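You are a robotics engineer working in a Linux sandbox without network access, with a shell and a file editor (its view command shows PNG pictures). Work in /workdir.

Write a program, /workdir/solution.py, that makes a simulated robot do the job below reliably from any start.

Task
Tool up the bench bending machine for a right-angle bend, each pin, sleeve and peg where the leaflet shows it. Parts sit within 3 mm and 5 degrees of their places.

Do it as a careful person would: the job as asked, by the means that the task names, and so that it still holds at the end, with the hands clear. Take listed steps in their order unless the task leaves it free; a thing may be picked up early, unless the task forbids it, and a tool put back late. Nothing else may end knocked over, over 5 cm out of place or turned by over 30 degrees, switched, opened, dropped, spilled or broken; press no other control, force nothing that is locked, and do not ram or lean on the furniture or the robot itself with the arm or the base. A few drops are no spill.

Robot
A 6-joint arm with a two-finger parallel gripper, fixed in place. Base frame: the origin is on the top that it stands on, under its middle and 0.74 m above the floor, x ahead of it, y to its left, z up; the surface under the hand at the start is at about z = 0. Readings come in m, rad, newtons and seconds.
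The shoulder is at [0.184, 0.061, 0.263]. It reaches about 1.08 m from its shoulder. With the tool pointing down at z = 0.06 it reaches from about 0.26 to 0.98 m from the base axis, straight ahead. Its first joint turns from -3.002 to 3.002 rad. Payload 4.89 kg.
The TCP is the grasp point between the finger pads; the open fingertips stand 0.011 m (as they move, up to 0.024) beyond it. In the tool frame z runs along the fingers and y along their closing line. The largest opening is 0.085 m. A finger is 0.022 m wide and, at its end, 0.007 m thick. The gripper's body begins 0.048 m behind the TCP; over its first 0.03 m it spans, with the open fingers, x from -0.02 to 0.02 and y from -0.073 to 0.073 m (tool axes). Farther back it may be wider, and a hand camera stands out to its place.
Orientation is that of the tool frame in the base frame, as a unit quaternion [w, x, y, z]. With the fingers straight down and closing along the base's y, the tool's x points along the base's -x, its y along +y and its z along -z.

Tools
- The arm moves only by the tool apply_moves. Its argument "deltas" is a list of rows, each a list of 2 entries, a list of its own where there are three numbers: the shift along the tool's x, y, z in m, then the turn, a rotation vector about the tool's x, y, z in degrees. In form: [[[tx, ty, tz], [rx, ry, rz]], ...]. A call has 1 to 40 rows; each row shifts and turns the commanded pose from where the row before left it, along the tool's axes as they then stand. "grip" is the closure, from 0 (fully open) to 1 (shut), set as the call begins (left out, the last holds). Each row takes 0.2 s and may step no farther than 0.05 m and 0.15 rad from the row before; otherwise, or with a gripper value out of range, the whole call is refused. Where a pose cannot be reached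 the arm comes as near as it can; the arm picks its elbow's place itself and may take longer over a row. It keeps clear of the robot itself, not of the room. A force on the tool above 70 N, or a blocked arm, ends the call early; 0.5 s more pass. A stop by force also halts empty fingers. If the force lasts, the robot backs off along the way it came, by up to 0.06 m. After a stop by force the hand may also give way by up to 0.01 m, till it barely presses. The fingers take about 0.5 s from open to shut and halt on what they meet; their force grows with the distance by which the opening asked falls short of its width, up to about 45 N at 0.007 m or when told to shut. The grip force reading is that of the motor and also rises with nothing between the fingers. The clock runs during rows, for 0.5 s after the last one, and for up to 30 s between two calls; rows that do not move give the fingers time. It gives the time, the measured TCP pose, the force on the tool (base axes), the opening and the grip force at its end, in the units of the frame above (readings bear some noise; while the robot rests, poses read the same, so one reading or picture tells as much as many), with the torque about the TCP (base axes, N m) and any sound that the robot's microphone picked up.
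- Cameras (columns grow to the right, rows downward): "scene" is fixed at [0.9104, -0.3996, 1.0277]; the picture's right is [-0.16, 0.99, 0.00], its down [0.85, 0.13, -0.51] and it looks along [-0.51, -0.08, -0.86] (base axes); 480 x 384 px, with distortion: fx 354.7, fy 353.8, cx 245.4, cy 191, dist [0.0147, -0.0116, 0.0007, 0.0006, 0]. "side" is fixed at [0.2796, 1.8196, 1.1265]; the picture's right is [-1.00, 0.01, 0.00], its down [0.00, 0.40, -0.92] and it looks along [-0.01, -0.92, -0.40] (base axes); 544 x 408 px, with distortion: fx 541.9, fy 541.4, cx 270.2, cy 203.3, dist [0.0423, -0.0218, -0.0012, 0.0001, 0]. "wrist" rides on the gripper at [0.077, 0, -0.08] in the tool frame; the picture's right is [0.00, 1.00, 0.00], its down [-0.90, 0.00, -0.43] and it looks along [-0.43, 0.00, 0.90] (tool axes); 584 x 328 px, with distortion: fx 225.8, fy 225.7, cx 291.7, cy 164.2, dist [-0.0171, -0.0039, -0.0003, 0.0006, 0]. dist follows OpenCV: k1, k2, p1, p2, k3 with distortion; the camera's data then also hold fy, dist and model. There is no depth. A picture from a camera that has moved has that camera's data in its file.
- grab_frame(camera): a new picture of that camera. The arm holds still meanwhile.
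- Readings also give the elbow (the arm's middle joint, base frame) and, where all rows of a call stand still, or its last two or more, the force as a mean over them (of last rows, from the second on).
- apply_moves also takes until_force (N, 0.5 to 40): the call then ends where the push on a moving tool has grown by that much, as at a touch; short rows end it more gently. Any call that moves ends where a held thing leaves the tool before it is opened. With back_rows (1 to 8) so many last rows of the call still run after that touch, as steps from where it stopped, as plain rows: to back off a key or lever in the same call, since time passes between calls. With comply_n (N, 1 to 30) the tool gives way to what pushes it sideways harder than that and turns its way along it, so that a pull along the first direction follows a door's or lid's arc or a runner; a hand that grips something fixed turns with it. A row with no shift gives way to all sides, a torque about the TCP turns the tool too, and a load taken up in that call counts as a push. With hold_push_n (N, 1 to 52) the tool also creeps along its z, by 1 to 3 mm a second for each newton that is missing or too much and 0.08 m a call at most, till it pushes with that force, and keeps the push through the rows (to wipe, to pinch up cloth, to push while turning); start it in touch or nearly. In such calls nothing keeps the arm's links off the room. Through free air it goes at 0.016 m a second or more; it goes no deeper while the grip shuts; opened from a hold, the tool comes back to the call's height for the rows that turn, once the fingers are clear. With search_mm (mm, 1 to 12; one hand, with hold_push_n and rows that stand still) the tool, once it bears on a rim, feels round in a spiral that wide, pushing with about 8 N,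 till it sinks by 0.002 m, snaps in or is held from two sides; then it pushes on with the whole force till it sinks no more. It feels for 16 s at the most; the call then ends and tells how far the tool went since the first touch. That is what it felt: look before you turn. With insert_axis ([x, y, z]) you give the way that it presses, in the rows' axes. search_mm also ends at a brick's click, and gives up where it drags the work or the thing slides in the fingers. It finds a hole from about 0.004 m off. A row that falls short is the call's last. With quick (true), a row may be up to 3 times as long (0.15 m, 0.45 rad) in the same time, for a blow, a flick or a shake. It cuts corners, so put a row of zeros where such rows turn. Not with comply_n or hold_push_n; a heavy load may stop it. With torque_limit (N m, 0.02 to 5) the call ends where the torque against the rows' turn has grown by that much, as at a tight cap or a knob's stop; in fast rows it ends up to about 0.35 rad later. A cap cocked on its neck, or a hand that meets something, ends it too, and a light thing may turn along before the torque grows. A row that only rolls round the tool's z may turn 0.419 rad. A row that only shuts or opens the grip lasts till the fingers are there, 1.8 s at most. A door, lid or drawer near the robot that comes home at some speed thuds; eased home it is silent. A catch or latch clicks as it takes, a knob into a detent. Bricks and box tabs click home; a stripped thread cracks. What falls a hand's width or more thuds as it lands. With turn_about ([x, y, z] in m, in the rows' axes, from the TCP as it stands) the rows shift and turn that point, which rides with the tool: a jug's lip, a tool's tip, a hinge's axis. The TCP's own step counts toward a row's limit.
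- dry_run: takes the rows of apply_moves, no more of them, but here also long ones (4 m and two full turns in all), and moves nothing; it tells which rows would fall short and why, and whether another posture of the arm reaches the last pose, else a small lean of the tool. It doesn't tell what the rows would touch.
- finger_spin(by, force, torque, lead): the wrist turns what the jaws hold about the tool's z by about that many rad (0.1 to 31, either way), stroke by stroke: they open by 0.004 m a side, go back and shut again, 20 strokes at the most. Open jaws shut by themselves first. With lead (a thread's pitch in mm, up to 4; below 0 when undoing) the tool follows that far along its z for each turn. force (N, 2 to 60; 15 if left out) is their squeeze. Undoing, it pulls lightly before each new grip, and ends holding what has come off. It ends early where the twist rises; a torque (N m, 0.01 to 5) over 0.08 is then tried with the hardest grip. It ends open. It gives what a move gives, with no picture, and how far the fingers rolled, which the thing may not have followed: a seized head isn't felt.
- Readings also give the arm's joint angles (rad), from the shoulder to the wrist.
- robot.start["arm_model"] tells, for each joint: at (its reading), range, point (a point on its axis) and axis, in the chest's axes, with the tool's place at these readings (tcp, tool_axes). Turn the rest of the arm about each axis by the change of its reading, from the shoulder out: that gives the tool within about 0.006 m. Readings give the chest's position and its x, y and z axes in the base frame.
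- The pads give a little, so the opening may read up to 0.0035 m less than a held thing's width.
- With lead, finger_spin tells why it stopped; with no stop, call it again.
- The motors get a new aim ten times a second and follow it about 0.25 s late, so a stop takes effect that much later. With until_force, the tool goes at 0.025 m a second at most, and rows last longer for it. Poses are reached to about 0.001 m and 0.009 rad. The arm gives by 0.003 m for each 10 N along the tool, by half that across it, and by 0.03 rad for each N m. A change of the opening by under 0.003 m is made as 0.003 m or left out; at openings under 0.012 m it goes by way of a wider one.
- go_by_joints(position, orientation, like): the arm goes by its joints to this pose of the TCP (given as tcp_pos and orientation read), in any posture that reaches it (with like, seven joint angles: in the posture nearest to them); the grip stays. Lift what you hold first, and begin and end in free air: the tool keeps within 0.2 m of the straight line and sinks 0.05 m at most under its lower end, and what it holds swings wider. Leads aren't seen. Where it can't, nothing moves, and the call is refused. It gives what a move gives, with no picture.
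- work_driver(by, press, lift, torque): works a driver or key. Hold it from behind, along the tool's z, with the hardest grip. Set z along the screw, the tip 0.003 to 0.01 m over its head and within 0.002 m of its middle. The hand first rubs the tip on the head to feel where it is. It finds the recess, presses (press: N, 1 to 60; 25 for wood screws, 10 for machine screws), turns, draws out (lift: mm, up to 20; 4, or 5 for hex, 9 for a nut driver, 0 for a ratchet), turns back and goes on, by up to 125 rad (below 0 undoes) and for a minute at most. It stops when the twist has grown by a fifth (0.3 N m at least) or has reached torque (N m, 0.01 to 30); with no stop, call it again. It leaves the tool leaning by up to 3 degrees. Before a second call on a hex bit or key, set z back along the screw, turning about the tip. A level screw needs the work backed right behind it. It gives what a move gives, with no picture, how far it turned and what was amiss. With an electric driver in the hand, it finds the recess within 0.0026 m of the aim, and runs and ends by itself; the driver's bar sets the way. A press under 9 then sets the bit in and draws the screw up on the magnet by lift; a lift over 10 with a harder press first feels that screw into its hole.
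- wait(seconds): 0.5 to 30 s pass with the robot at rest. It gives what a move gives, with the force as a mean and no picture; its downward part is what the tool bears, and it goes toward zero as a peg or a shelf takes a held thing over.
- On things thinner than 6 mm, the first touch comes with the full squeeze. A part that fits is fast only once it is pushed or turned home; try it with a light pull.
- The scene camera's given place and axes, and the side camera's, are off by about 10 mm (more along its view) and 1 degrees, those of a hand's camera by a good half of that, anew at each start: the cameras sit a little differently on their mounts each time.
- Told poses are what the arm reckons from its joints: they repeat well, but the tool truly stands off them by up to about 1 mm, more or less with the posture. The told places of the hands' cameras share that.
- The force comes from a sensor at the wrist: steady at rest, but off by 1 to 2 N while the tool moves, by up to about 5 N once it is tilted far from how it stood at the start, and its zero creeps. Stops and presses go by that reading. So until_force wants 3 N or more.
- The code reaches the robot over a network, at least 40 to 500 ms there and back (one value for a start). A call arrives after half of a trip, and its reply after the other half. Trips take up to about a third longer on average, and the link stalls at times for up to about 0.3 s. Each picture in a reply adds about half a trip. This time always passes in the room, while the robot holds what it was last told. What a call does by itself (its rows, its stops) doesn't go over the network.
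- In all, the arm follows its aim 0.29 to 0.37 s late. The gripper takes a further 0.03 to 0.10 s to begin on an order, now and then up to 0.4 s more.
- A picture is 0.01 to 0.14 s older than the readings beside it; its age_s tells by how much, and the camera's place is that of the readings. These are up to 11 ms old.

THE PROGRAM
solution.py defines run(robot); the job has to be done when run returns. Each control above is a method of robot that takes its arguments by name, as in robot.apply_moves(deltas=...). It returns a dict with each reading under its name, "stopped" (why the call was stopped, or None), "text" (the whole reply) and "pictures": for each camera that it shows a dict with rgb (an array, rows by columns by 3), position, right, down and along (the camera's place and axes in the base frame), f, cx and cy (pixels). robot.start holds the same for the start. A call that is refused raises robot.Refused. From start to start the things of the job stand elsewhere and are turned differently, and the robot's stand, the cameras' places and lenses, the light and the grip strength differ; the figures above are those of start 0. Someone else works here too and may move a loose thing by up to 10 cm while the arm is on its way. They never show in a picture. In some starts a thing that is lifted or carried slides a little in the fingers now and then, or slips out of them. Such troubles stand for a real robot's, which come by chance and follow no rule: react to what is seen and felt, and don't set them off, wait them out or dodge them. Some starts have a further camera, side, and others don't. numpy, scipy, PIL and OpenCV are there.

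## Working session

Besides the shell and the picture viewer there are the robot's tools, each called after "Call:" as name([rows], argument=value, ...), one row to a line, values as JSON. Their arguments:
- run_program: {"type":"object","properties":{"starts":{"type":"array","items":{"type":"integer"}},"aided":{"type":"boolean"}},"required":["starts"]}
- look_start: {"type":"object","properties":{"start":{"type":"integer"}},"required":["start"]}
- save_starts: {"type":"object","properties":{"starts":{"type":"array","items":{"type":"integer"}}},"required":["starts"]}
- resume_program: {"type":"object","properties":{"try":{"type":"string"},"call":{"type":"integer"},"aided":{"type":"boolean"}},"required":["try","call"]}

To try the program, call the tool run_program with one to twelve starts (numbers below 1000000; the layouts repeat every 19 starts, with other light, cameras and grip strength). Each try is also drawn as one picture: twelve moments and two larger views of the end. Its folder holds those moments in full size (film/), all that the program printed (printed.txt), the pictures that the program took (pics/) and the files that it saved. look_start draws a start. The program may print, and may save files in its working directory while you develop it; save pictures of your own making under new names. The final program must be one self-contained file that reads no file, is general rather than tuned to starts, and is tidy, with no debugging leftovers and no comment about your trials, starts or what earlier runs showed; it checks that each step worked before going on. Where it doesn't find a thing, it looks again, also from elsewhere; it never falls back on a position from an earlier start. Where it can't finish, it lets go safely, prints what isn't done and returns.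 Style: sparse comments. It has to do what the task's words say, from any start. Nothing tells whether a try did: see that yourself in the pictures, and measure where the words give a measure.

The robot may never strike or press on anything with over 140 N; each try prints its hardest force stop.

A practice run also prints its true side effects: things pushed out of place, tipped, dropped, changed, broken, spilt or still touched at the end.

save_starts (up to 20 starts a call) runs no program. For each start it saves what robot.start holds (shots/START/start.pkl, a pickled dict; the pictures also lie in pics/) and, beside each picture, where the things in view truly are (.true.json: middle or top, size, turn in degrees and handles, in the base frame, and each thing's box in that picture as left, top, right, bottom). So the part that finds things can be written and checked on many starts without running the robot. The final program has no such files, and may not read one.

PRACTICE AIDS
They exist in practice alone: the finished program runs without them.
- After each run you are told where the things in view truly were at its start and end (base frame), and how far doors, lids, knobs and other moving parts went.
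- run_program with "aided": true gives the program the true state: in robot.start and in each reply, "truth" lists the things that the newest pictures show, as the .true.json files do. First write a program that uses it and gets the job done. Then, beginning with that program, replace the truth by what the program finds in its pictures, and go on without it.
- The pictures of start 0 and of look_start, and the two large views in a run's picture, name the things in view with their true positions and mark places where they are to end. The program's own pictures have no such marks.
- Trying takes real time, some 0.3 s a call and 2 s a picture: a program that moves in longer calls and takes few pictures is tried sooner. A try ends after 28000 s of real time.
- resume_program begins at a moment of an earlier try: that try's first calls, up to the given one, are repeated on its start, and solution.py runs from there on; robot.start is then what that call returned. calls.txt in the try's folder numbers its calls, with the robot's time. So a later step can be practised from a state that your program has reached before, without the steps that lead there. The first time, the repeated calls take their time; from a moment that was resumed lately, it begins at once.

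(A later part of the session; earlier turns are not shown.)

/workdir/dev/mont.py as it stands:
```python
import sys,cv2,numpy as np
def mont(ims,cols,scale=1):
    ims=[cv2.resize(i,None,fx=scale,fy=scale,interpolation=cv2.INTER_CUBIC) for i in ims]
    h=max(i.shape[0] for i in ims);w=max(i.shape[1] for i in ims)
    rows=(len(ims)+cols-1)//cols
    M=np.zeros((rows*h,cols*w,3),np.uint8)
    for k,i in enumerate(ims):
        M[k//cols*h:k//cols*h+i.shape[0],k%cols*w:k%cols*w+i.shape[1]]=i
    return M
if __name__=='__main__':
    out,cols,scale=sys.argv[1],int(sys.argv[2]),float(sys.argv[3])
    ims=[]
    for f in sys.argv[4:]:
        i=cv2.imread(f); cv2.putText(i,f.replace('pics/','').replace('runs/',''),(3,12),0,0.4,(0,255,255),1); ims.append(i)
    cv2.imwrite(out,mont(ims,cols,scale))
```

```bash
cd /workdir && cat src/60_job.py
```

```text
# ---------------------------------------------------------------- the job

# The leaflet's steps. A slot's height is that of the part's middle; depth is how far it goes in or over.
Slot = namedtuple('Slot', 'step kind name place height depth')
SETUP = [Slot(0, PIN, 'in the centre of the turntable', (0, 0), 0.081, 0.030),
         Slot(0, PIN, 'front right in the turntable', (0.058, -0.058), 0.081, 0.030),
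         Slot(0, PIN, 'in the left rail', (-0.138, -0.058), 0.081, 0.030),
         Slot(1, STOP, 'on the pin in the left rail', (-0.138, -0.058), 0.091, 0.048),
         Slot(1, ROLLER, 'on the front right pin', (0.058, -0.058), 0.087, 0.048),
         Slot(1, FORMER, 'on the centre pin', (0, 0), 0.087, 0.048),
         Slot(2, PEG, 'in the 90 degree hole', (0, 0.114), 0.074, 0.022)]
KINDS = (FORMER, PEG, STOP, ROLLER, PIN)
SURE, LIKELY = 0.3, 0.17


class Pilot:
    """Moves the hand about the bench without touching anything, and takes pictures."""

    def __init__(self, robot):
        self.robot, self.arm, self.rng = robot, Arm(robot), np.random.default_rng(0)
        self.world, self.held, self.mount = None, None, np.zeros(6)
        self.eye = View(robot.start['pictures']['wrist'])
        self.eye.mask_hand(OPEN)

    def posture(self):
        q = inverse(*self.arm.aim, self.arm.q[4] < 0)
        return self.arm.q if np.isnan(q[0]) else q

    def route(self, start, goal, margin=0.015):
        """A free path that stays above the loose parts, except near its ends."""
        def room(q):
            height = lowest(*forward(q), self.arm.opening, self.held) - HEADROOM
            return np.c_[self.world.clearance(q, self.arm.opening, self.held), margin + height / 4]

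        first, last = room(np.array([start, goal])) - 0.001

        def free(q):
            need = np.minimum(first + 0.04 * norm(q - start)[:, None], last + 0.04 * norm(q - goal)[:, None])
            return np.all(room(q) >= np.minimum(need, margin), 1) & (np.sin(q[:, 4]) * np.sign(goal[4]) > 0.24)

        return find_path(start, goal, free, self.rng)

    def travel(self, goal):
        if goal[4] * self.arm.q[4] < 0:
            self.flip_wrist(goal)
        for _ in range(3):
            path = self.route(self.posture(), goal)
            if path is None:
                self.rise(0.04)
            elif self.arm.follow([pose for a, b in zip(path, path[1:]) for pose in poses_along(a, b)]):
                return
            elif self.arm.stopped:
                raise Trouble('stopped on the way: %s' % self.arm.stopped)
        raise Trouble('no way there')

    def flip_wrist(self, goal):
        """Takes the wrist through its stretched posture, high up and clear of everything."""
        here = self.posture()
        middle = (here + goal) / 2
        options = np.clip(middle + self.rng.normal(0, [0.4, 0.3, 0.3, 0.4, 0, 0.3], (300, 6)), LOW, HIGH)
        sweeps = np.repeat(options[:, None], 5, 1)
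        sweeps[..., 4] = np.linspace(0.35, -0.35, 5) * np.sign(here[4])
        postures = sweeps.reshape(-1, 6)
        good = self.world.clearance(postures, self.arm.opening, self.held) > 0.06
        good &= (mast_gap(postures) > 0.03) & (forward(postures)[0][:, 2] > 0.3)
        for sweep in sorted(sweeps[good.reshape(-1, 5).all(1)], key=lambda sweep: norm(sweep[2] - middle))[:3]:
            self.travel(sweep[0])
            if self.arm.swing(sweep[-1]):
                return
        raise Trouble('the wrist would not turn over')

    def rise(self, height):
        """Goes straight up, as far as that is no tighter than where the hand is."""
        p, axes = self.arm.aim
        steps = p + np.linspace(0, height, 9)[:, None] * UP
        room = self.world.clearance(inverse(steps, np.tile(axes, (9, 1, 1)), self.arm.q[4] < 0), self.arm.opening, self.held)
        reached = np.argmin(np.r_[room > min(max(room[0], -0.02) - 0.001, 0.002), False])
        if reached > 1:
            self.arm.line(steps[reached - 1], until_force=20)

    def open_to(self, width):
        if abs(width - self.arm.opening) > 0.003:
            if self.world.clearance(self.posture(), width)[0] < 0.004:
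                self.rise(0.05)
            self.arm.grip(width)

    def snap(self):
        view = View(self.robot.grab_frame(camera='wrist')['pictures']['wrist'])
        view.mount(self.mount)
        view.mask_hand(self.arm.opening)
        view.mask_arm(self.arm.q)
        return view

    def viewpoints(self, aims, distances, count):
        """Free postures from which the hand camera looks at one of the aims, with the camera's place and axes."""
        rng = self.rng
        axes = tool_axes(rng.uniform(-np.pi, np.pi, count), rng.uniform(-0.6, 0.6, count), rng.uniform(-0.35, 0.35, count))
        sight = apply(axes, unit(CAMERA_AXES[:, 2] - 0.15 * CAMERA_AXES[:, 1]))
        eyes = aims[rng.integers(len(aims), size=count)] - sight * rng.uniform(*distances, (count, 1))
        p = eyes - apply(axes, CAMERA_PLACE)
        q = inverse(p, axes, self.arm.q[4] < 0)
        facing = np.arctan2(*(self.world.machine.origin - AXIS)[1::-1])
        good = (np.abs(np.abs(q[:, 4]) - np.pi / 2) < 0.9) & (np.abs(q[:, 0] - facing) < 1.7) & (q[:, 0] > -2.2)
        good &= lowest(p, axes, OPEN) > HEADROOM + 0.01
        good[good] = self.world.clearance(q[good], OPEN) > 0.02
        return q[good], eyes[good], axes[good] @ CAMERA_AXES

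    def in_sight(self, q, eye, axes, points, skip):
        seen = self.eye.shows(self.eye.lens((points - eye) @ axes)) & (unit(eye - points)[:, 2] > 0.6)
        rays = string_of(points[seen] + 0.012 * unit(eye - points[seen]), eye + 0 * points[seen], 16)[:, :-2]
        centres, radii = body_balls(q)
        seen[seen] = (self.world.gap(rays, skip).min(1) > -0.003) & (rod_gap(centres, eye, points[seen, None]) > radii).all(1)
        return seen

    def look_at(self, spots, distances, count, need=1.0, skip=None):
        """Pictures that between them show the spots from several sides."""
        self.open_to(OPEN)
        q, eyes, axes = (each[:200] for each in self.viewpoints(spots, distances, 2500))
        if not len(q):
            return []
        rays = eyes[:, None] - spots
        seen = np.array([self.in_sight(*option, spots, skip) for option in zip(q, eyes, axes)]) & (norm(rays) < 1.3 * distances[1])
        worth, postures, views = seen * need / norm(rays) * np.exp(-0.1 * norm(q - self.arm.q))[:, None], [], []
        for _ in range(count):
            k = np.argmax(worth.sum(1))
            postures.append(q[k])
            worth *= 1 - seen[k] * (0.6 + 0.4 * np.exp(-(norm(unit(rays) - unit(rays[k])) / 0.4) ** 2))
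            worth *= np.minimum(norm((axes - axes[k]).reshape(-1, 9)) / 2 + norm(eyes - eyes[k]), 1)[:, None]
        while postures:
            goal = postures.pop(np.argmin(norm((np.array(postures) - self.arm.q) * [2, 1, 1, 1, 1, 0.7])))
            try:
                self.travel(goal)
            except Trouble:
                continue
            views.append(self.snap())
        return views


class Surveyor(Pilot):
    """Finds the machine and keeps track of the things around it."""

    def __init__(self, robot):
        super().__init__(robot)
        self.sightings, self.bench = [], None

    def finder(self, views, without=None):
        return Finder(views, self.world.without(without), self.bench)

    def learn(self, views):
        """Improves the machine's place and the camera's mount from the holes in the pictures."""
        for view in views:
            view.mount(self.mount)
            found = sight_holes(view, self.world.machine, HOLES)
            if len(found) >= 4:
                self.sightings.append((view, *map(np.array, zip(*found))))
                self.world.machine, self.mount = calibrate(self.sightings, self.world.machine, self.mount)
        for view in views:
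            view.mount(self.mount)

    def confirm_machine(self, guess):
        self.world, self.sightings, self.mount = World(guess), [], np.zeros(6)
        for view in self.look_at(guess.world(planar([-0.15, 0.15], [[-0.12], [0.12]], TOP).reshape(-1, 3)), (0.36, 0.46), 1):
            _, frame = match_machine(view, guess.origin, 0.35, 0.003, np.radians(np.arange(0, 360, 3)))
            score, frame = match_machine(view, frame.origin, 0.22, 0.0015, frame.yaw + np.radians(np.arange(-3, 3.1, 0.5)))
            if score > 0.35:
                self.world.machine = frame
                self.learn([view])
        return self.sightings and len(self.sightings[0][1]) >= 7

    def find_machine(self):
        arm = self.arm
        arm.line(arm.p + UP * max(0.33 - arm.p[2], 0.005), step=0.04, grip=0.0)
        views = [View(picture) for picture in self.robot.start['pictures'].values()]
        bearing = np.arctan2(*(arm.p - AXIS)[1::-1])
        for aside in (0, 0.6, -0.6, 1.2, -1.2, None):
            guesses = [match_machine(view, (0.1, 0), 1.1, 0.004, np.radians(np.arange(0, 360, 3))) for view in views]
            for score, guess in sorted(guesses, key=lambda guess: -guess[0]):
                if score > 0.38 and self.confirm_machine(guess):
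                    return
            if aside is not None:
                self.world = World(Frame(*(AXIS + rot(Z, bearing)[:, 0])[:2], bearing - np.pi / 2))
                q = inverse(rot(Z, bearing + aside) @ [0.45, 0, 0.12] + AXIS, tool_axes(bearing + aside + np.pi, 0.4))
                if self.world.clearance(q, OPEN)[0] > 0:
                    self.travel(q)
                views = [self.snap()]
        raise Trouble('the machine is nowhere to be seen')

    def study_machine(self, distances, count):
        views = self.look_at(self.world.machine.world(planar(HOLES[:, 0], HOLES[:, 1], TOP)), distances, count)
        self.learn(views)
        return views

    def scan(self, near, distance, count):
        """Pictures of the bench around a place."""
        spots = bench_grid(self.world.machine, min(distance / 6, 0.05)).reshape(-1, 3)
        spots = spots[norm((spots - near)[:, :2]) < distance]
        spots[:, 2] = self.world.height(spots) + 0.015
        spots = spots[spots[:, 2] < 0.1]
        need = 1 + 2 * (norm((spots - near)[:, :2]) < 0.6 * distance)
        return self.look_at(spots, (0.36, 0.5) if distance > 0.25 else (0.25, 0.35), count, need)

    def survey(self):
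        world = self.world
        views = self.study_machine((0.3, 0.4), 2)
        for _ in range(3):
            more = self.scan(world.machine.origin, 0.75, 9)
            views += more
            self.learn(more)
            for view in views:
                view.mount(self.mount)
            self.bench = bench_tint(views, world.machine)
            merit, leaflet = self.finder(views).leaflet()
            if merit > SURE:
                world.leaflet = leaflet
                break
        self.find_holder(views)
        world.ceiling = 0.085
        for kind in self.missing():
            merit, part = self.finder(views).seek(kind, False, world.machine.origin, 1)
            if merit > LIKELY:
                self.accept(merit, part)
        world.ceiling = 0
        self.study_machine((0.17, 0.25), 3)
        self.search(world.machine.origin, [0.75] * 2)

    def find_holder(self, views):
        known, self.world.holder = self.world.holder, None
        merit, holder = self.finder(views).holder()
        self.world.holder = holder if merit > 0.4 else known

    def missing(self):
        return [kind for kind in KINDS
                for _ in range(sum(slot.kind is kind for slot in SETUP) - sum(part.kind is kind for part in self.world.parts))]

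    def accept(self, merit, part):
        """Notes a part; unless it is plain to see and stands or lies square, it gets a close look first."""
        self.world.parts.append(part)
        if merit < SURE or abs(part.axis[2]) not in (0, 1):
            self.examine(part)

    def examine(self, part):
        """Looks closely at a part from three sides; returns it as it is found there, or None."""
        line = part.centre + np.linspace(-0.5, 1, 4)[:, None] * part.half * part.axis
        line = line[line[:, 2] >= np.minimum(self.world.without(part).height(line), line[:, 2].max())]
        finder = self.finder(self.look_at(line, (0.17, 0.27), 3, skip=part), part)
        self.world.parts.remove(part)
        if not finder.views:
            return None
        merit, found = best_of([finder.refit(part), finder.seek(part.kind, True, part.centre, 0.05)])
        if merit > (LIKELY if part.kind is PEG else 0.2):
            self.world.parts.append(found)
            return found

    def forget_moved(self, views):
        """Forgets the parts that are no longer at their places, and returns these places."""
        gone = [part for part in self.world.parts
                if any(view.shows(view.project(part.centre)) for view in views) and not self.slot_of(part)
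                and self.finder(views, part).misses(part)]
        self.world.parts = [part for part in self.world.parts if part not in gone]
        return [part.centre for part in gone]

    def search(self, near, distances=(0.17, 0.35, 0.75)):
        """Looks for missing parts in widening circles."""
        for distance in distances:
            if not self.missing():
                return
            views = self.scan(near, distance, 3 + int(distance * 8))
            if not views:
                continue
            self.find_holder(views)
            self.forget_moved(views)
            for kind in self.missing():
                finder = self.finder(views)
                merit, part = finder.seek(kind, False, near, distance + 0.15)
                if merit < SURE:
                    merit, part = best_of([(merit, part), finder.seek(kind, True, near, distance + 0.15)])
                if merit > LIKELY:
                    self.accept(0, part)

    def goal(self, slot):
        return Part(slot.kind, self.world.machine.world([*slot.place, slot.height]))

    def slot_of(self, part):
        for slot in SETUP:
            off = part.centre - self.goal(slot).centre
            if slot.kind is part.kind and norm(off[:2]) < 0.003 and abs(off[2]) < 0.0025 and abs(part.axis[2]) > 0.997:
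                return slot


class Job(Surveyor):
    def holding(self):
        return abs(self.arm.opening + 0.0005 - 2 * self.held.radius) < 0.0035

    def approach(self, part, grasp):
        """Goes to the start of a grasp and looks again; returns the part as seen there, or None if things have moved."""
        self.open_to(grasp.width)
        self.travel(grasp.entry)
        view = self.snap()
        finder = self.finder([view], part)
        for place in self.forget_moved([view]):
            self.search(place)
            return None
        if not finder.shows(part):
            return part
        return finder.fit(part, 0.002 * np.eye(3)[:2], [] if part.upright() else [0.05 * UP])

    def pick(self, part, grasp):
        arm = self.arm
        p, axes = grasp.way[-1]
        if not arm.follow(grasp.way[1:], 0.02, until_force=6):
            arm.follow(grasp.way[:1], 0.02, until_force=20)
            raise Trouble('something is in the way of the fingers')
        arm.settle(p, axes, grasp.held.centre)
        held = part.seen_from(arm.p, arm.axes)
        self.held = Part(part.kind, held.centre * [1, 0, 1], held.axis * [1, 0, 1] * np.sign(held.axis @ grasp.held.axis))
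        arm.grip(0)
        if not self.holding():
            self.held = None
            arm.grip(grasp.width)
            arm.follow(grasp.way[1::-1], 0.02, until_force=20)
            raise Trouble('the fingers missed')
        self.world.parts.remove(part)
        if not arm.follow(grasp.way[1::-1], 0.02, until_force=40):
            raise Trouble('lifting failed: %s' % arm.stopped)

    def check_grip(self):
        """Sees how the part sits between the pads."""
        if not self.holding():
            raise Trouble('the part is gone')
        p, axes = self.arm.p, self.arm.axes
        finder, before = self.finder([self.snap()]), self.held.moved(p, axes)
        shifts = axes.T * [[0.003], [0.0005], [0.003]]
        slid, turned = finder.fit(before, shifts), finder.fit(before, shifts, 0.08 * axes[:, 1])
        seen = turned if turned.axis @ slid.axis < 0.999 and finder.merit(turned) > 1.15 * finder.merit(slid) else slid
        if finder.merit(seen) > 0.12:
            seen = seen.seen_from(p, axes)
            shift = (seen.centre - self.held.centre) * [1, 0, 1]
            self.held = Part(seen.kind, self.held.centre + shift * (1 if norm(shift) > 0.002 else 0.5), seen.axis * [1, 0, 1])

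    def lower(self, goal, place, depth):
        """Lowers the held part on to or into its place; returns whether it is there or far enough in."""
        arm, (seat, axes) = self.arm, place.way[-1]
        above = seat + (depth + 0.006) * UP
        if arm.line(above, axes, until_force=6):
            arm.settle(above, axes, self.held.centre - self.held.half * self.held.axis)
            arm.line(arm.aim[0] - (depth + (0.006 if place.short else 0.008)) * UP, until_force=7)
        if not depth:
            return arm.p[2] - seat[2] < 0.005
        for force, options in ((10, {'search_mm': 5}), (30, {})):
            left = arm.p[2] - seat[2]
            if self.holding() and left > 0.003 and left < depth + (0.008 if options else -0.005):
                arm.press(force, **options)
        return arm.p[2] - seat[2] < depth / 2

    def put(self, goal, place, depth):
        arm = self.arm
        for _ in range(3):
            self.travel(place.entry)
            self.check_grip()
            options = places(self.world, self.held, goal, depth, place.entry)
            if not options:
                break
            place = min(options, key=lambda option: norm(turn_between(option.way[0][1], place.way[0][1])))
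            if norm(turn_between(arm.axes, place.way[0][1])) > 0.05:
                self.travel(place.entry)
            there = self.lower(goal, place, depth)
            if not self.holding():
                raise Trouble('the part is gone')
            if there:
                left = self.held.moved(*place.way[-1])
                arm.grip(place.width)
                self.held = None
                self.world.parts.append(Part(goal.kind, goal.centre, left.axis * ([1, 1, 0] if not goal.upright() else UP)))
                arm.line(arm.aim[0] * [1, 1, 0] + (place.way[0][0][2] + 0.015) * UP)
                return self.world.parts[-1]
            arm.line(arm.aim[0] * [1, 1, 0] + place.way[0][0][2] * UP, until_force=40)
        raise Trouble('it would not go in')

    def set_down(self):
        """Puts the held part on a free spot of the bench."""
        held = self.held
        stances = [(UP, held.half)] * (held.kind is not PEG) + [((1, 0, 0), held.radius), (-UP, held.half)]
        for spot, (axis, height) in itertools.product(free_spots(self.world, held.moved(*self.arm.aim)), stances):
            goal = Part(held.kind, spot + height * UP, axis)
            for place in places(self.world, held, goal, 0, self.posture())[:1]:
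                return self.put(goal, place, 0)
        raise Trouble('there is nowhere to put it')

    def press_home(self, part):
        """Pushes a part that stands in its hole down with the shut fingertips; returns by how much it stays proud."""
        yaw, lean, flip = map(np.ravel, np.meshgrid(np.arange(24) * np.pi / 12, np.radians([-20, -10, 0, 10, 20]), [False, True]))
        axes = tool_axes(yaw, lean)
        top = part.centre + part.half * UP
        p = top - tip_reach(0) * axes[..., 2] + 0.011 * np.abs(np.sin(lean))[:, None] * UP
        ways = np.stack([p + 0.035 * UP, p], 1)
        q = inverse(ways[:, 0], axes, flip)
        cost = strain(q) + 3 * np.abs(lean) + 0.1 * norm(q - self.arm.q)
        cost[way_clearance(self.world, ways, axes, flip, 0, part) < 0.004] = np.inf
        if np.isinf(cost.min()):
            raise Trouble('the fingertips cannot get at it')
        k = np.argmin(cost)
        self.open_to(0)
        self.travel(q[k])
        self.arm.line(p[k] - 0.002 * UP, until_force=7)
        self.arm.press(48)
        proud = self.arm.p[2] - p[k, 2]
        self.arm.line(self.arm.p + 0.04 * UP)
        return proud

    def in_hole(self, part, slot):
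        off = part.centre - self.goal(slot).centre
        return not part.kind.bore and part.axis[2] > 0.98 and norm(off[:2]) < 0.005 and off[2] < slot.depth - 0.004

    def verify(self, part):
        """Checks a part that was just put down, more closely if the first look leaves a doubt."""
        finder = self.finder([self.snap()], part)
        seen = finder.fit(part, 0.002 * np.eye(3), [] if part.upright() else [0.05 * UP])
        if not finder.shows(part) or finder.merit(seen) < LIKELY or norm(seen.centre - part.centre) > 0.0025:
            self.examine(part)

    def advance(self, slot, tries):
        """One step towards filling a slot; each try that failed before leads to another grasp."""
        world, goal = self.world, self.goal(slot)
        loose = [part for part in world.parts if part.kind is slot.kind and not self.slot_of(part)]
        for part in loose:
            if self.in_hole(part, slot) and tries % 3 < 2:
                self.press_home(part)
                self.examine(part)
                raise Trouble('it stood proud')
        loose.sort(key=lambda part: -world.gap(part.centre[None] + 0.03 * UP, part)[0] - (part.centre[2] > 0.06))
        for part in loose[tries // 2 % max(len(loose), 1):] + loose:
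            steps = list(itertools.islice(plan_steps(world, part, goal, slot.depth), 1 + tries))
            if steps:
                break
        else:
            raise Trouble('it cannot be taken' if loose else 'it was not found')
        stop, grasp, place = steps[-1]
        seen = self.approach(part, grasp)
        if not seen:
            return
        shift, spin = seen.centre - part.centre, rot(Z, np.arcsin(np.cross(part.axis, seen.axis)[2]))
        part.centre, part.axis = seen.centre, seen.axis
        if norm(shift) > 0.004 or spin[0, 0] < 0.995:
            return
        way = [(part.centre + spin @ (p + shift - part.centre), spin @ axes) for p, axes in grasp.way]
        self.arm.follow(way[:1], 0.02)
        try:
            self.pick(part, grasp._replace(way=way))
        except Trouble:
            if not self.held:
                self.examine(part)
            raise
        part = self.put(stop, place, slot.depth if stop is goal else 0)
        if stop is goal and slot.kind is PEG and abs(self.press_home(part)) > 0.002:
            self.examine(part)
        else:
            self.verify(part)

    def recover(self):
        """Ends with empty fingers, and looks for what has gone astray."""
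        near = self.arm.p
        for _ in range(3):
            if self.held and self.holding():
                try:
                    self.rise(0.05)
                    self.set_down()
                except Trouble:
                    near = self.arm.p
        if self.held:
            width, self.held = 2 * self.held.radius + 0.01, None
            self.arm.grip(min(width, OPEN))
            self.rise(0.1)
        self.search(near)

    def open_slots(self):
        filled = [self.slot_of(part) for part in self.world.parts]
        return [slot for slot in SETUP if slot not in filled]

    def inspect(self):
        """Looks the finished machine over; what is not in its place counts as loose again."""
        seated = [part for part in self.world.parts if self.slot_of(part)]
        views = self.look_at(np.array([part.centre + (part.half + 0.002) * UP for part in seated]), (0.2, 0.3), 3)
        for part in seated:
            finder = self.finder(views, part)
            seen = finder.fit(part, 0.002 * np.eye(3))
            if finder.merit(seen) < LIKELY or not self.slot_of(seen):
                self.examine(part)

    def work(self):
        self.find_machine()
        self.survey()
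        tries, inspected = dict.fromkeys(SETUP, 0), False
        for _ in range(60):
            empty = self.open_slots()
            todo = [slot for slot in empty if tries[slot] < 6
                    and not any(other.place == slot.place and other.step < slot.step for other in empty)]
            if not todo and (inspected or len(empty) == len(SETUP)):
                break
            inspected = not todo
            try:
                if inspected:
                    self.inspect()
                else:
                    slot = min(todo, key=lambda slot: (slot.step, tries[slot] // 3))
                    self.advance(slot, tries[slot])
                self.search(self.arm.p)
            except Trouble as trouble:
                print('%s %s: %s' % (slot.kind.name, slot.name, trouble))
                tries[slot] += 1
                self.recover()


def run(robot):
    job = Job(robot)
    try:
        job.work()
    except Trouble as trouble:
        print('Stopped: %s' % trouble)
    for slot in job.open_slots() if job.world else SETUP:
        print('Not done: %s %s' % (slot.kind.name, slot.name))
```

```bash
cd /workdir && cat dev/trace.py dev/lib.py; ls runs | tail; ls -la runs/016_start11 runs/016_start4; df -h /workdir | tail -1; free -g
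```

```text
# ==== development tracing (not part of the final program)
import pickle, time, traceback
np.set_printoptions(precision=3, suppress=True, linewidth=170)
LOG = []; REC = []; T0 = time.time()
def say(*a):
    LOG.append('%4d ' % (time.time() - T0) + ' '.join(str(x) for x in a))
def short(x):
    if isinstance(x, Part): return '%s@%s ax%s' % (x.kind.name[-6:], (x.centre * 1000).round(1), x.axis.round(2))
    if isinstance(x, Kind): return x.name
    if isinstance(x, Slot): return x.kind.name + ' ' + x.name
    if isinstance(x, Frame): return 'F%s %.1f' % ((x.origin[:2] * 1000).round(1), np.degrees(x.yaw))
    if isinstance(x, (Grasp, Place)): return 'cost %.1f lean %d %s' % (x.cost, np.degrees(np.arcsin(x.way[0][1][2, 0])), 'F' * int(x.entry[4] < 0))
    if isinstance(x, View): return 'v%d' % getattr(x, 'n', -1)
    if isinstance(x, (list, tuple)): return '[' + ', '.join(short(y) for y in x) + ']'
    if isinstance(x, (float, np.floating)): return '%.4g' % x
    if isinstance(x, np.ndarray) and x.size > 6: return 'arr%s' % (x.shape,)
    return str(x)
DEPTH = [0]; JOB = [None]
def wrap(cls, name, after=None, enter=False):
    f = getattr(cls, name)
    def g(self, *a, **k):
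        if isinstance(self, Pilot): JOB[0] = self
        head = ' ' * DEPTH[0] + name + '(' + ', '.join(short(x) for x in list(a) + list(k.values())) + ')'
        if enter: say(head)
        DEPTH[0] += 1
        try: r = f(self, *a, **k)
        except Exception as e:
            DEPTH[0] -= 1; say(head, '!!', repr(e)[:150]); raise
        DEPTH[0] -= 1
        if not enter or r is not None: say(head if not enter else ' ' * DEPTH[0] + name, '->', short(r), after(self, *a) if after else '')
        return r
    setattr(cls, name, g)
for n in ('seek', 'leaflet', 'holder'): wrap(Finder, n)
for n in ('advance', 'recover', 'examine', 'inspect', 'put', 'set_down', 'verify', 'approach'): wrap(Job, n, enter=True)
for n in ('pick', 'press_home', 'forget_moved', 'look_at', 'flip_wrist', 'rise'): wrap(Job, n, lambda s, *a: 'p%s o%.4f' % ((s.arm.p * 1000).round(1), s.arm.opening))
wrap(Job, 'confirm_machine'); Job.confirm_machine = (lambda f: lambda s, g: bool(f(s, g)))(Surveyor.confirm_machine)
wrap(Job, 'check_grip', lambda s: short(s.held))
wrap(Job, 'lower', lambda s, g, pl, d: 'off %s f%s' % (((s.arm.p - pl.way[-1][0]) * 1000).round(1), s.arm.force.round(0)))
wrap(Arm, 'press', lambda s, *a: 'p%s f%s %s' % ((s.p * 1000).round(1), s.force.round(0), (s.stopped or '')[:90]))
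_follow = Arm.follow
def follow(self, *a, **k):
    r = _follow(self, *a, **k)
    if not r: say(' ' * DEPTH[0] + 'follow stopped', (self.p * 1000).round(1), (self.stopped or 'REACH %s' % self.q)[:110])
    return r
Arm.follow = follow
_merit = Finder.merit
def merit(self, part):
    m = _merit(self, part)
    import sys
    who = sys._getframe(1).f_code.co_name
    if who in ('verify', 'inspect', 'misses', 'check_grip') and (who != 'misses' or m < 0.2): say(' ' * DEPTH[0] + 'merit', who, '%.2f' % m, short(part))
    return m
Finder.merit = merit
_init = View.__init__
def init(self, picture):
    _init(self, picture); self.picture = picture
View.__init__ = init
_snap = Pilot.snap
def snap(self):
    v = _snap(self); v.n = len(REC); w = self.world
    REC.append(dict(picture=v.picture, q=self.arm.q, p=self.arm.p, axes=self.arm.axes, opening=self.arm.opening, truth=None,
                    held=self.held and (self.held.kind.name, self.held.centre, self.held.axis), parts=[(p.kind.name, p.centre, p.axis) for p in w.parts],
                    holder=w.holder and (*w.holder.origin[:2], w.holder.yaw), leaflet=w.leaflet and (*w.leaflet.origin[:2], w.leaflet.yaw)))
    return v
Pilot.snap = snap
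_run = run
def run(robot):
    try: _run(robot)
    except Exception: print(traceback.format_exc()[-900:])
    finally:
        job = JOB[0]; m = job.world.machine
        print('cpu', round(time.process_time()), 'views', len(REC), 'machine', short(m))
        open('log.txt', 'w').write('\n'.join(LOG) + '\n')
        pickle.dump(dict(rec=REC, mount=job.mount, machine=(*m.origin[:2], m.yaw), truth=None, bench=job.bench), open('survey.pkl', 'wb'))
import glob, sys, pickle, json, time
sys.path.insert(0,'/workdir/dev')
for _f in sorted(glob.glob('/workdir/src/[0-9]*.py')): exec(compile(open(_f).read(),_f,'exec'))
from mont import mont
def save(n, rgb): cv2.imwrite(n, np.ascontiguousarray(rgb[..., ::-1]))
np.set_printoptions(precision=4,suppress=True,linewidth=170)
def load(path):
    d=pickle.load(open(path,'rb')); V=[]
    for r in d['rec']:
        v=View(r['picture']); v.mount(d['mount']); v.mask_hand(r['opening']); v.q=r['q']; v.mask_arm(v.q); v.rec=r; V.append(v)
    T={}
    for r in [d]+d['rec']:
        for t in r['truth'] or []: T.setdefault((t['name'],tuple(t['centre'])),t)
    return V,Frame(*d['machine']),list(T.values()),d
NAMES={'hardened pin':PIN,'stop sleeve':STOP,'bright roller':ROLLER,'large former':FORMER,'angle peg':PEG}
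SV=[0,1,2,3,4,5,6,7,8,9,10,11,12,13,14,15,16,17,18,19,25,31]
def lines(im,v,P,col,sc,off=(0,0)):
    P=np.asarray(P); ok=((P-v.p)@v.axes[:,2])>0.03
    if ok.sum()>1: cv2.polylines(im,[np.int32(((v.project(P[ok])-off+.5)*sc-.5)*16)],False,col,1,cv2.LINE_AA,4)
def boxl(im,v,F,lo,hi,col,sc,off=(0,0)):
    P=np.array([[x,y,z] for x in (lo[0],hi[0]) for y in (lo[1],hi[1]) for z in (lo[2],hi[2])])
    for i in range(8):
        for b in (1,2,4):
            if i&b==0: lines(im,v,F.world(np.linspace(P[i],P[i|b],20)),col,sc,off)
def crop(v,P,half,sc):
    c=v.project(P); o=np.clip(np.int32(c-half),0,v.size-2*np.array(half))
    return cv2.resize(v.rgb[o[1]:o[1]+2*half[1],o[0]:o[0]+2*half[0]],None,fx=sc,fy=sc,interpolation=cv2.INTER_CUBIC),o
def true_part(t):
    yaw,tilt=np.radians(t['yaw']),np.radians(t['tilt'])
    ax=UP if t['tilt']<45 else -UP if t['tilt']>135 else np.array([np.sin(yaw),-np.cos(yaw),0])*(-1 if t['centre'][1]>.5 else 1)
    return Part(NAMES[t['name']],t['centre'],ax)
def true_world(M,T):
    w=World(M); w.ceiling=0; seen=[]
    for t in T:
        if t['name'] in NAMES:
            if all(norm(p.centre-t['centre'])>.005 for p in w.parts): w.parts.append(true_part(t))
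        elif t['name']=='pin holder': w.holder=Frame(*t['centre'][:2],np.radians(t['yaw']))
        elif t['name']=='leaflet':
            f=Frame(*t['centre'][:2],np.radians(t['yaw'])); w.leaflet=Frame(*f.world([0,-.0965,0])[:2],f.yaw)
    return w
def draw(im,v,p,col,sc=1,off=(0,0)):
    P,D,seen,_=outline(p.kind,p.centre[None],p.axis[None],v.p,28)
    for a,b in zip(P[0][seen[0]],D[0][seen[0]]): lines(im,v,[a-.001*b,a+.001*b],col,sc,off)
def shots(V,p,n=4,half=32,sc=4,others=()):
    vs=sorted([v for v in V if v.shows(v.project(p.centre)) and (p.centre-v.p)@v.axes[:,2]>0],key=lambda v:norm(v.p-p.centre))[:n]; out=[]
    for v in vs:
        im,o=crop(v,p.centre,(half,half),sc); im=im.copy(); draw(im,v,p,(255,0,255),sc,o)
        for q in others: draw(im,v,q,(0,255,255),sc,o)
        out.append(im)
    return out+[np.zeros((2*half*sc,2*half*sc,3),np.uint8)]*(n-len(out))
def err(p,parts):
    if p is None: return 'none'
    t=min([q for q in parts if q.kind is p.kind],key=lambda q:norm(q.centre-p.centre))
    c=p.axis@t.axis
    return '%.1f/%d'%(norm(t.centre-p.centre)*1000,np.degrees(np.arccos(min(1,abs(c) if p.kind is not PEG or abs(t.axis[2])<.5 else c))))
015_start10
015_start11
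015_start12
015_start14
015_start16
015_start18
015_start4
015_start5
016_start11
016_start4
runs/016_start11:
total 1620
drwxr-xr-x  2 agent agent    4096 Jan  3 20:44 .
drwxr-xr-x 46 agent agent    4096 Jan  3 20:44 ..
-rw-r--r--  1 agent agent   43539 Jan  1  1970 calls.txt
-rw-r--r--  1 agent agent 1399497 Jan  1  1970 film.png
-rw-r--r--  1 agent agent  108363 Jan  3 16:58 log.txt
-rw-r--r--  1 agent agent    1466 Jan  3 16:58 printed.txt
-rw-r--r--  1 agent agent   87618 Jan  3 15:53 solution.py

runs/016_start4:
total 1540
drwxr-xr-x  2 agent agent    4096 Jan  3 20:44 .
drwxr-xr-x 46 agent agent    4096 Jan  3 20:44 ..
-rw-r--r--  1 agent agent    8882 Jan  1  1970 calls.txt
-rw-r--r--  1 agent agent 1432401 Jan  1  1970 film.png
-rw-r--r--  1 agent agent   24969 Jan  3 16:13 log.txt
-rw-r--r--  1 agent agent    1062 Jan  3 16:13 printed.txt
-rw-r--r--  1 agent agent   87618 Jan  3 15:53 solution.py
/dev/vda        252G  2.1G   80G   3% /
               total        used        free      shared  buff/cache   available
Mem:               3           0           3           0           0           3
Swap:              0           0           0
```

```bash
cd /workdir && head -c 9000 runs/016_start11/log.txt; wc runs/016_start11/log.txt
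```

```text
   9 look_at(arr(4, 3), [0.36, 0.46], 1) -> [v0] p[ 301.4 -352.2  318.4] o0.0853
  13 look_at(arr(22, 3), [0.3, 0.4], 2) -> [v1, v2] p[ 160.6 -411.   310.9] o0.0853
  34 look_at(arr(313, 3), [0.36, 0.5], 9, arr(313,)) -> [v3, v4, v5, v6, v7, v8, v9, v10, v11] p[397.5 -94.5 332.7] o0.0853
  37 leaflet() -> [0.5127, F[-175.3 -382.3] 135.1] 
  38 holder() -> [0.6229, F[ 468.2 -664. ] 153.8] 
  40 seek(large former, False, [ 0.243 -0.505  0.   ], 1) -> [0.4733, former@[  66. -323.   15.] ax[0. 0. 1.]] 
  42 seek(angle peg, False, [ 0.243 -0.505  0.   ], 1) -> [0.4506, le peg@[ 403.7 -700.8   28.4] ax[-0.04  0.05  1.  ]] 
  42 examine(le peg@[ 403.7 -700.8   28.4] ax[-0.04  0.05  1.  ])
  53  look_at(arr(4, 3), [0.17, 0.27], 3, le peg@[ 403.7 -700.8   28.4] ax[-0.04  0.05  1.  ]) -> [v12, v13, v14] p[ 422.6 -717.5  117.9] o0.0853
  54  seek(angle peg, True, [ 0.404 -0.701  0.028], 0.05) -> [0.3786, le peg@[ 403.1 -699.8   29.6] ax[-0.   -0.04  1.  ]] 
  54 examine -> le peg@[ 403.4 -699.6   29.8] ax[-0.01 -0.04  1.  ] 
  55 seek(stop sleeve, False, [ 0.243 -0.505  0.   ], 1) -> [0.5134, sleeve@[ -62.6 -343.2   19. ] ax[0. 0. 1.]] 
  57 seek(bright roller, False, [ 0.243 -0.505  0.   ], 1) -> [0.4852, roller@[ 407.8 -306.1   15. ] ax[ 0. -0.  1.]] 
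  61 seek(pin, False, [ 0.243 -0.505  0.   ], 1) -> [0.4329, pin@[ 505.7 -511.4   39. ] ax[ 0. -0.  1.]] 
  65 seek(pin, False, [ 0.243 -0.505  0.   ], 1) -> [0.3856, pin@[ 574.5 -622.3   39. ] ax[0. 0. 1.]] 
  70 seek(pin, False, [ 0.243 -0.505  0.   ], 1) -> [0.3441, pin@[ 456.9 -628.2   43. ] ax[0. 0. 1.]] 
  83 look_at(arr(22, 3), [0.17, 0.25], 3) -> [v15, v16, v17] p[ 303.9 -525.5  182.5] o0.0853
  84 advance(pin in the centre of the turntable, 0)
  84  approach(pin@[ 574.5 -622.3   39. ] ax[0. 0. 1.], cost 0.0 lean 0 )
  88   forget_moved([v18]) -> [] p[ 575.3 -622.5  120.8] o0.0437
  88  approach -> pin@[ 574.3 -622.4   39. ] ax[0. 0. 1.] 
  95  pick(pin@[ 574.3 -622.4   39. ] ax[0. 0. 1.], cost 0.0 lean 0 ) -> None p[ 574.6 -622.6  120.2] o0.0195
  95  put(pin@[ 243.1 -505.3   81. ] ax[0. 0. 1.], cost 0.1 lean 0 , 0.03)
  99    merit check_grip 0.24 pin@[ 243.2 -506.2  142.6] ax[0. 0. 1.]
  99   check_grip() -> None pin@[-0.5 -0.  33.4] ax[ 0.  0. -1.]
 104    follow stopped [ 243.3 -504.8  115.2] stopped in row 2: the force on the tool changed by as much as was asked; the commanded pose now lies on the ro
 104   lower(pin@[ 243.1 -505.3   81. ] ax[0. 0. 1.], cost 0.0 lean 0 , 0.03) -> True off [ 0.3 -0.   0.8] f[ 0.  1. -2.]
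 106  put -> pin@[ 243.1 -505.3   81. ] ax[ 0. -0.  1.] 
 106  verify(pin@[ 243.1 -505.3   81. ] ax[ 0. -0.  1.])
 107   merit verify 0.33 pin@[ 243.4 -505.3   81.5] ax[0. 0. 1.]
 107 advance(pin front right in the turntable, 0)
 107  approach(pin@[ 456.9 -628.2   43. ] ax[0. 0. 1.], cost 0.0 lean 0 )
 111   forget_moved([v21]) -> [] p[ 456.3 -629.1  147.1] o0.0431
 111  approach -> pin@[ 456.9 -628.7   43. ] ax[0. 0. 1.] 
 119  pick(pin@[ 456.9 -628.7   43. ] ax[0. 0. 1.], cost 0.0 lean 0 ) -> None p[ 456.  -629.4  147.5] o0.0201
 119  put(pin@[ 235.5 -423.6   81. ] ax[0. 0. 1.], cost 0.1 lean 0 , 0.03)
 124    merit check_grip 0.24 pin@[ 234.8 -423.   138.1] ax[-0. -0.  1.]
 124   check_grip() -> None pin@[-0.7 -0.  36.9] ax[-0. -0. -1.]
 132    follow stopped [ 236.5 -423.7  117.7] stopped in row 2: the force on the tool changed by as much as was asked; the commanded pose now lies on the ro
 132   lower(pin@[ 235.5 -423.6   81. ] ax[0. 0. 1.], cost 0.0 lean 0 , 0.03) -> True off [ 0.3 -0.2 -0.2] f[ 1.  0. -2.]
 133  put -> pin@[ 235.5 -423.6   81. ] ax[-0. -0.  1.] 
 133  verify(pin@[ 235.5 -423.6   81. ] ax[-0. -0.  1.])
 134   merit verify 0.33 pin@[ 236.6 -423.4   81.6] ax[ 0. -0.  1.]
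 134 advance(pin in the left rail, 0)
 135  approach(pin@[ 505.7 -511.4   39. ] ax[ 0. -0.  1.], cost 0.0 lean 0 )
 139   forget_moved([v24]) -> [] p[ 505.8 -510.6  119.1] o0.0431
 139  approach -> pin@[ 505.4 -511.2   39. ] ax[0. 0. 1.] 
 147  pick(pin@[ 505.4 -511.2   39. ] ax[0. 0. 1.], cost 0.0 lean 0 ) -> None p[ 505.3 -510.8  119.4] o0.0201
 147  put(pin@[ 386.3 -548.9   81. ] ax[0. 0. 1.], cost 0.0 lean 0 , 0.03)
 150    merit check_grip 0.16 pin@[ 386.4 -548.8  140.2] ax[-0. -0.  1.]
 150   check_grip() -> None pin@[-0.6  0.  34.1] ax[-0. -0. -1.]
 154   lower(pin@[ 386.3 -548.9   81. ] ax[0. 0. 1.], cost 0.0 lean 0 , 0.03) -> True off [ 0.5 -0.3 -0.7] f[1. 0. 2.]
 156  put -> pin@[ 386.3 -548.9   81. ] ax[0. 0. 1.] 
 156  verify(pin@[ 386.3 -548.9   81. ] ax[0. 0. 1.])
 157   merit verify 0.25 pin@[ 385.9 -548.    81.2] ax[0. 0. 1.]
 157 advance(stop sleeve on the pin in the left rail, 0)
 158  approach(sleeve@[ -62.6 -343.2   19. ] ax[0. 0. 1.], cost 0.8 lean 37 )
 162   forget_moved([v27]) -> [] p[ -59.3 -344.5  108.7] o0.0623
 162  approach -> sleeve@[ -62.5 -343.4   19. ] ax[0. 0. 1.] 
 171  pick(sleeve@[ -62.5 -343.4   19. ] ax[0. 0. 1.], cost 0.8 lean 37 ) -> None p[ -59.1 -344.4  108.8] o0.0372
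 171  put(sleeve@[ 386.3 -548.9   91. ] ax[0. 0. 1.], cost 0.1 lean 37 , 0.048)
 178    merit check_grip 0.28 sleeve@[ 385.3 -548.7  168.7] ax[0.03 0.04 1.  ]
 178    merit check_grip 0.26 sleeve@[ 386.  -548.1  168.4] ax[0.   0.01 1.  ]
 178    merit check_grip 0.26 sleeve@[ 386.  -548.1  168.4] ax[0.   0.01 1.  ]
 178   check_grip() -> None sleeve@[-4.4  0.  12.6] ax[ 0.61 -0.   -0.79]
 186   lower(sleeve@[ 386.3 -548.9   91. ] ax[0. 0. 1.], cost 0.0 lean 37 , 0.048) -> True off [-0.3  0.2 -0.1] f[-1. -4.  5.]
 188  put -> sleeve@[ 386.3 -548.9   91. ] ax[0. 0. 1.] 
 188  verify(sleeve@[ 386.3 -548.9   91. ] ax[0. 0. 1.])
 189   merit verify 0.30 sleeve@[ 385.2 -549.2   91.4] ax[0. 0. 1.]
 189 advance(bright roller on the front right pin, 0)
 190  approach(roller@[ 407.8 -306.1   15. ] ax[ 0. -0.  1.], cost 0.0 lean 0 )
 194   forget_moved([v30]) -> [] p[ 407.9 -305.3  107.7] o0.0617
 194  approach -> roller@[ 407.7 -306.6   15. ] ax[0. 0. 1.] 
 203  pick(roller@[ 407.7 -306.6   15. ] ax[0. 0. 1.], cost 0.0 lean 0 ) -> None p[ 407.4 -306.   107.8] o0.0369
 203  put(roller@[ 235.5 -423.6   87. ] ax[0. 0. 1.], cost 0.1 lean 0 , 0.048)
 206    merit check_grip 0.20 roller@[ 235.6 -423.6  163.2] ax[ 0. -0.  1.]
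 206   check_grip() -> None roller@[-0.5  0.  10.6] ax[-0. -0. -1.]
 213   lower(roller@[ 235.5 -423.6   87. ] ax[0. 0. 1.], cost 0.0 lean 0 , 0.048) -> True off [ 0.2  0.4 -0.5] f[1. 1. 3.]
 215  put -> roller@[ 235.5 -423.6   87. ] ax[ 0. -0.  1.] 
 215  verify(roller@[ 235.5 -423.6   87. ] ax[ 0. -0.  1.])
 216   merit verify 0.32 roller@[ 235.7 -422.3   87.8] ax[0. 0. 1.]
 216 advance(large former on the centre pin, 0)
 216  approach(former@[  66. -323.   15.] ax[0. 0. 1.], cost 0.5 lean 22 )
 219   forget_moved([v33]) -> [] p[  68.1 -324.3  103.3] o0.0825
 219  approach -> former@[  67. -323.   15.] ax[0. 0. 1.] 
 229   follow stopped [  69.1 -324.5   83.7] stopped in row 4: the held thing left the tool; the commanded pose is now the measured one
 229  pick(former@[  67. -323.   15.] ax[0. 0. 1.], cost 0.5 lean 22 ) !! Trouble('lifting failed: stopped in row 4: the held thing left the tool; the commanded pose is now the measured one')
 229 advance(large former on the centre pin, 0) !! Trouble('lifting failed: stopped in row 4: the held thing left the tool; the commanded pose is now the measured one')
 229 recover()
 232  rise(0.1) -> None p[  69.6 -324.   183.9] o0.0688
 245  look_at(arr(98, 3), [0.25, 0.35], 4, arr(98,)) -> [v34, v35, v36, v37] p[  57.2 -451.9  173.9] o0.0853
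 245  holder() -> [0, None] 
 245  forget_moved([v34, v35, v36, v37]) -> [] p[  57.2 -451.9  173.9] o0.0853
 246  seek(large former, False, [ 0.069 -0.325  0.084], 0.32) -> [0.5126, former@[  57.3 -334.3   15. ] ax[0. 0. 1.]] 
 246  examine(former@[  57.3 -334.3   15. ] ax[0. 0. 1.])
 253   look_at(arr(4, 3), [0.17, 0.27], 3, former@[  57.3 -334.3   15. ] ax[0. 0. 1.]) -> [v38, v39, v40] p[  63.7 -380.   117.3] o0.0853
 254   seek(large former, True, [ 0.057 -0.334  0.015], 0.05) -> [0.4308, former@[  57.3 -334.6   15. ] ax[0. 0. 1.]] 
 254  examine -> former@[  57.3 -334.6   15. ] ax[0. 0. 1.] 
 254 advance(large former on the centre pin, 1)
 255  approach(former@[  57.3 -334.6   15. ] ax[0. 0. 1.], cost 0.5 lean 22 )
 258   forget_moved([v41]) -> [] p[  58.8 -336.2  105.2] o0.0825
 258  approach -> former@[  57.4 -334.5   15. ] ax[0. 0. 1.] 
 265   follow stopped [  58.8 -335.6   61.8] stopped in row 3: the held thing left the tool; the commanded pose is now the measured one
 265  pick(former@[  57.4 -334.5   15. ] ax[0. 0. 1.], cost 0.5 lean 22 ) !! Trouble('lifting failed: stopped in row 3: the held thing left the tool; the commanded pose is now the measured one')
 265 advance(large former on the centre pin, 1) !! Trouble('lifting failed: stopped in row 3: the held thing left the tool; the commanded pose is now the measured one')
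 265 recover()
 268  rise(0.1) -> None p[  59.2 -335.4  161.8] o0.0679
 279  look_at(arr(105, 3), [0.25, 0.35], 4, arr(105,)) -> [v42, v43, v44, v45] p[    1114  17095 108363 runs/016_start11/log.txt
```

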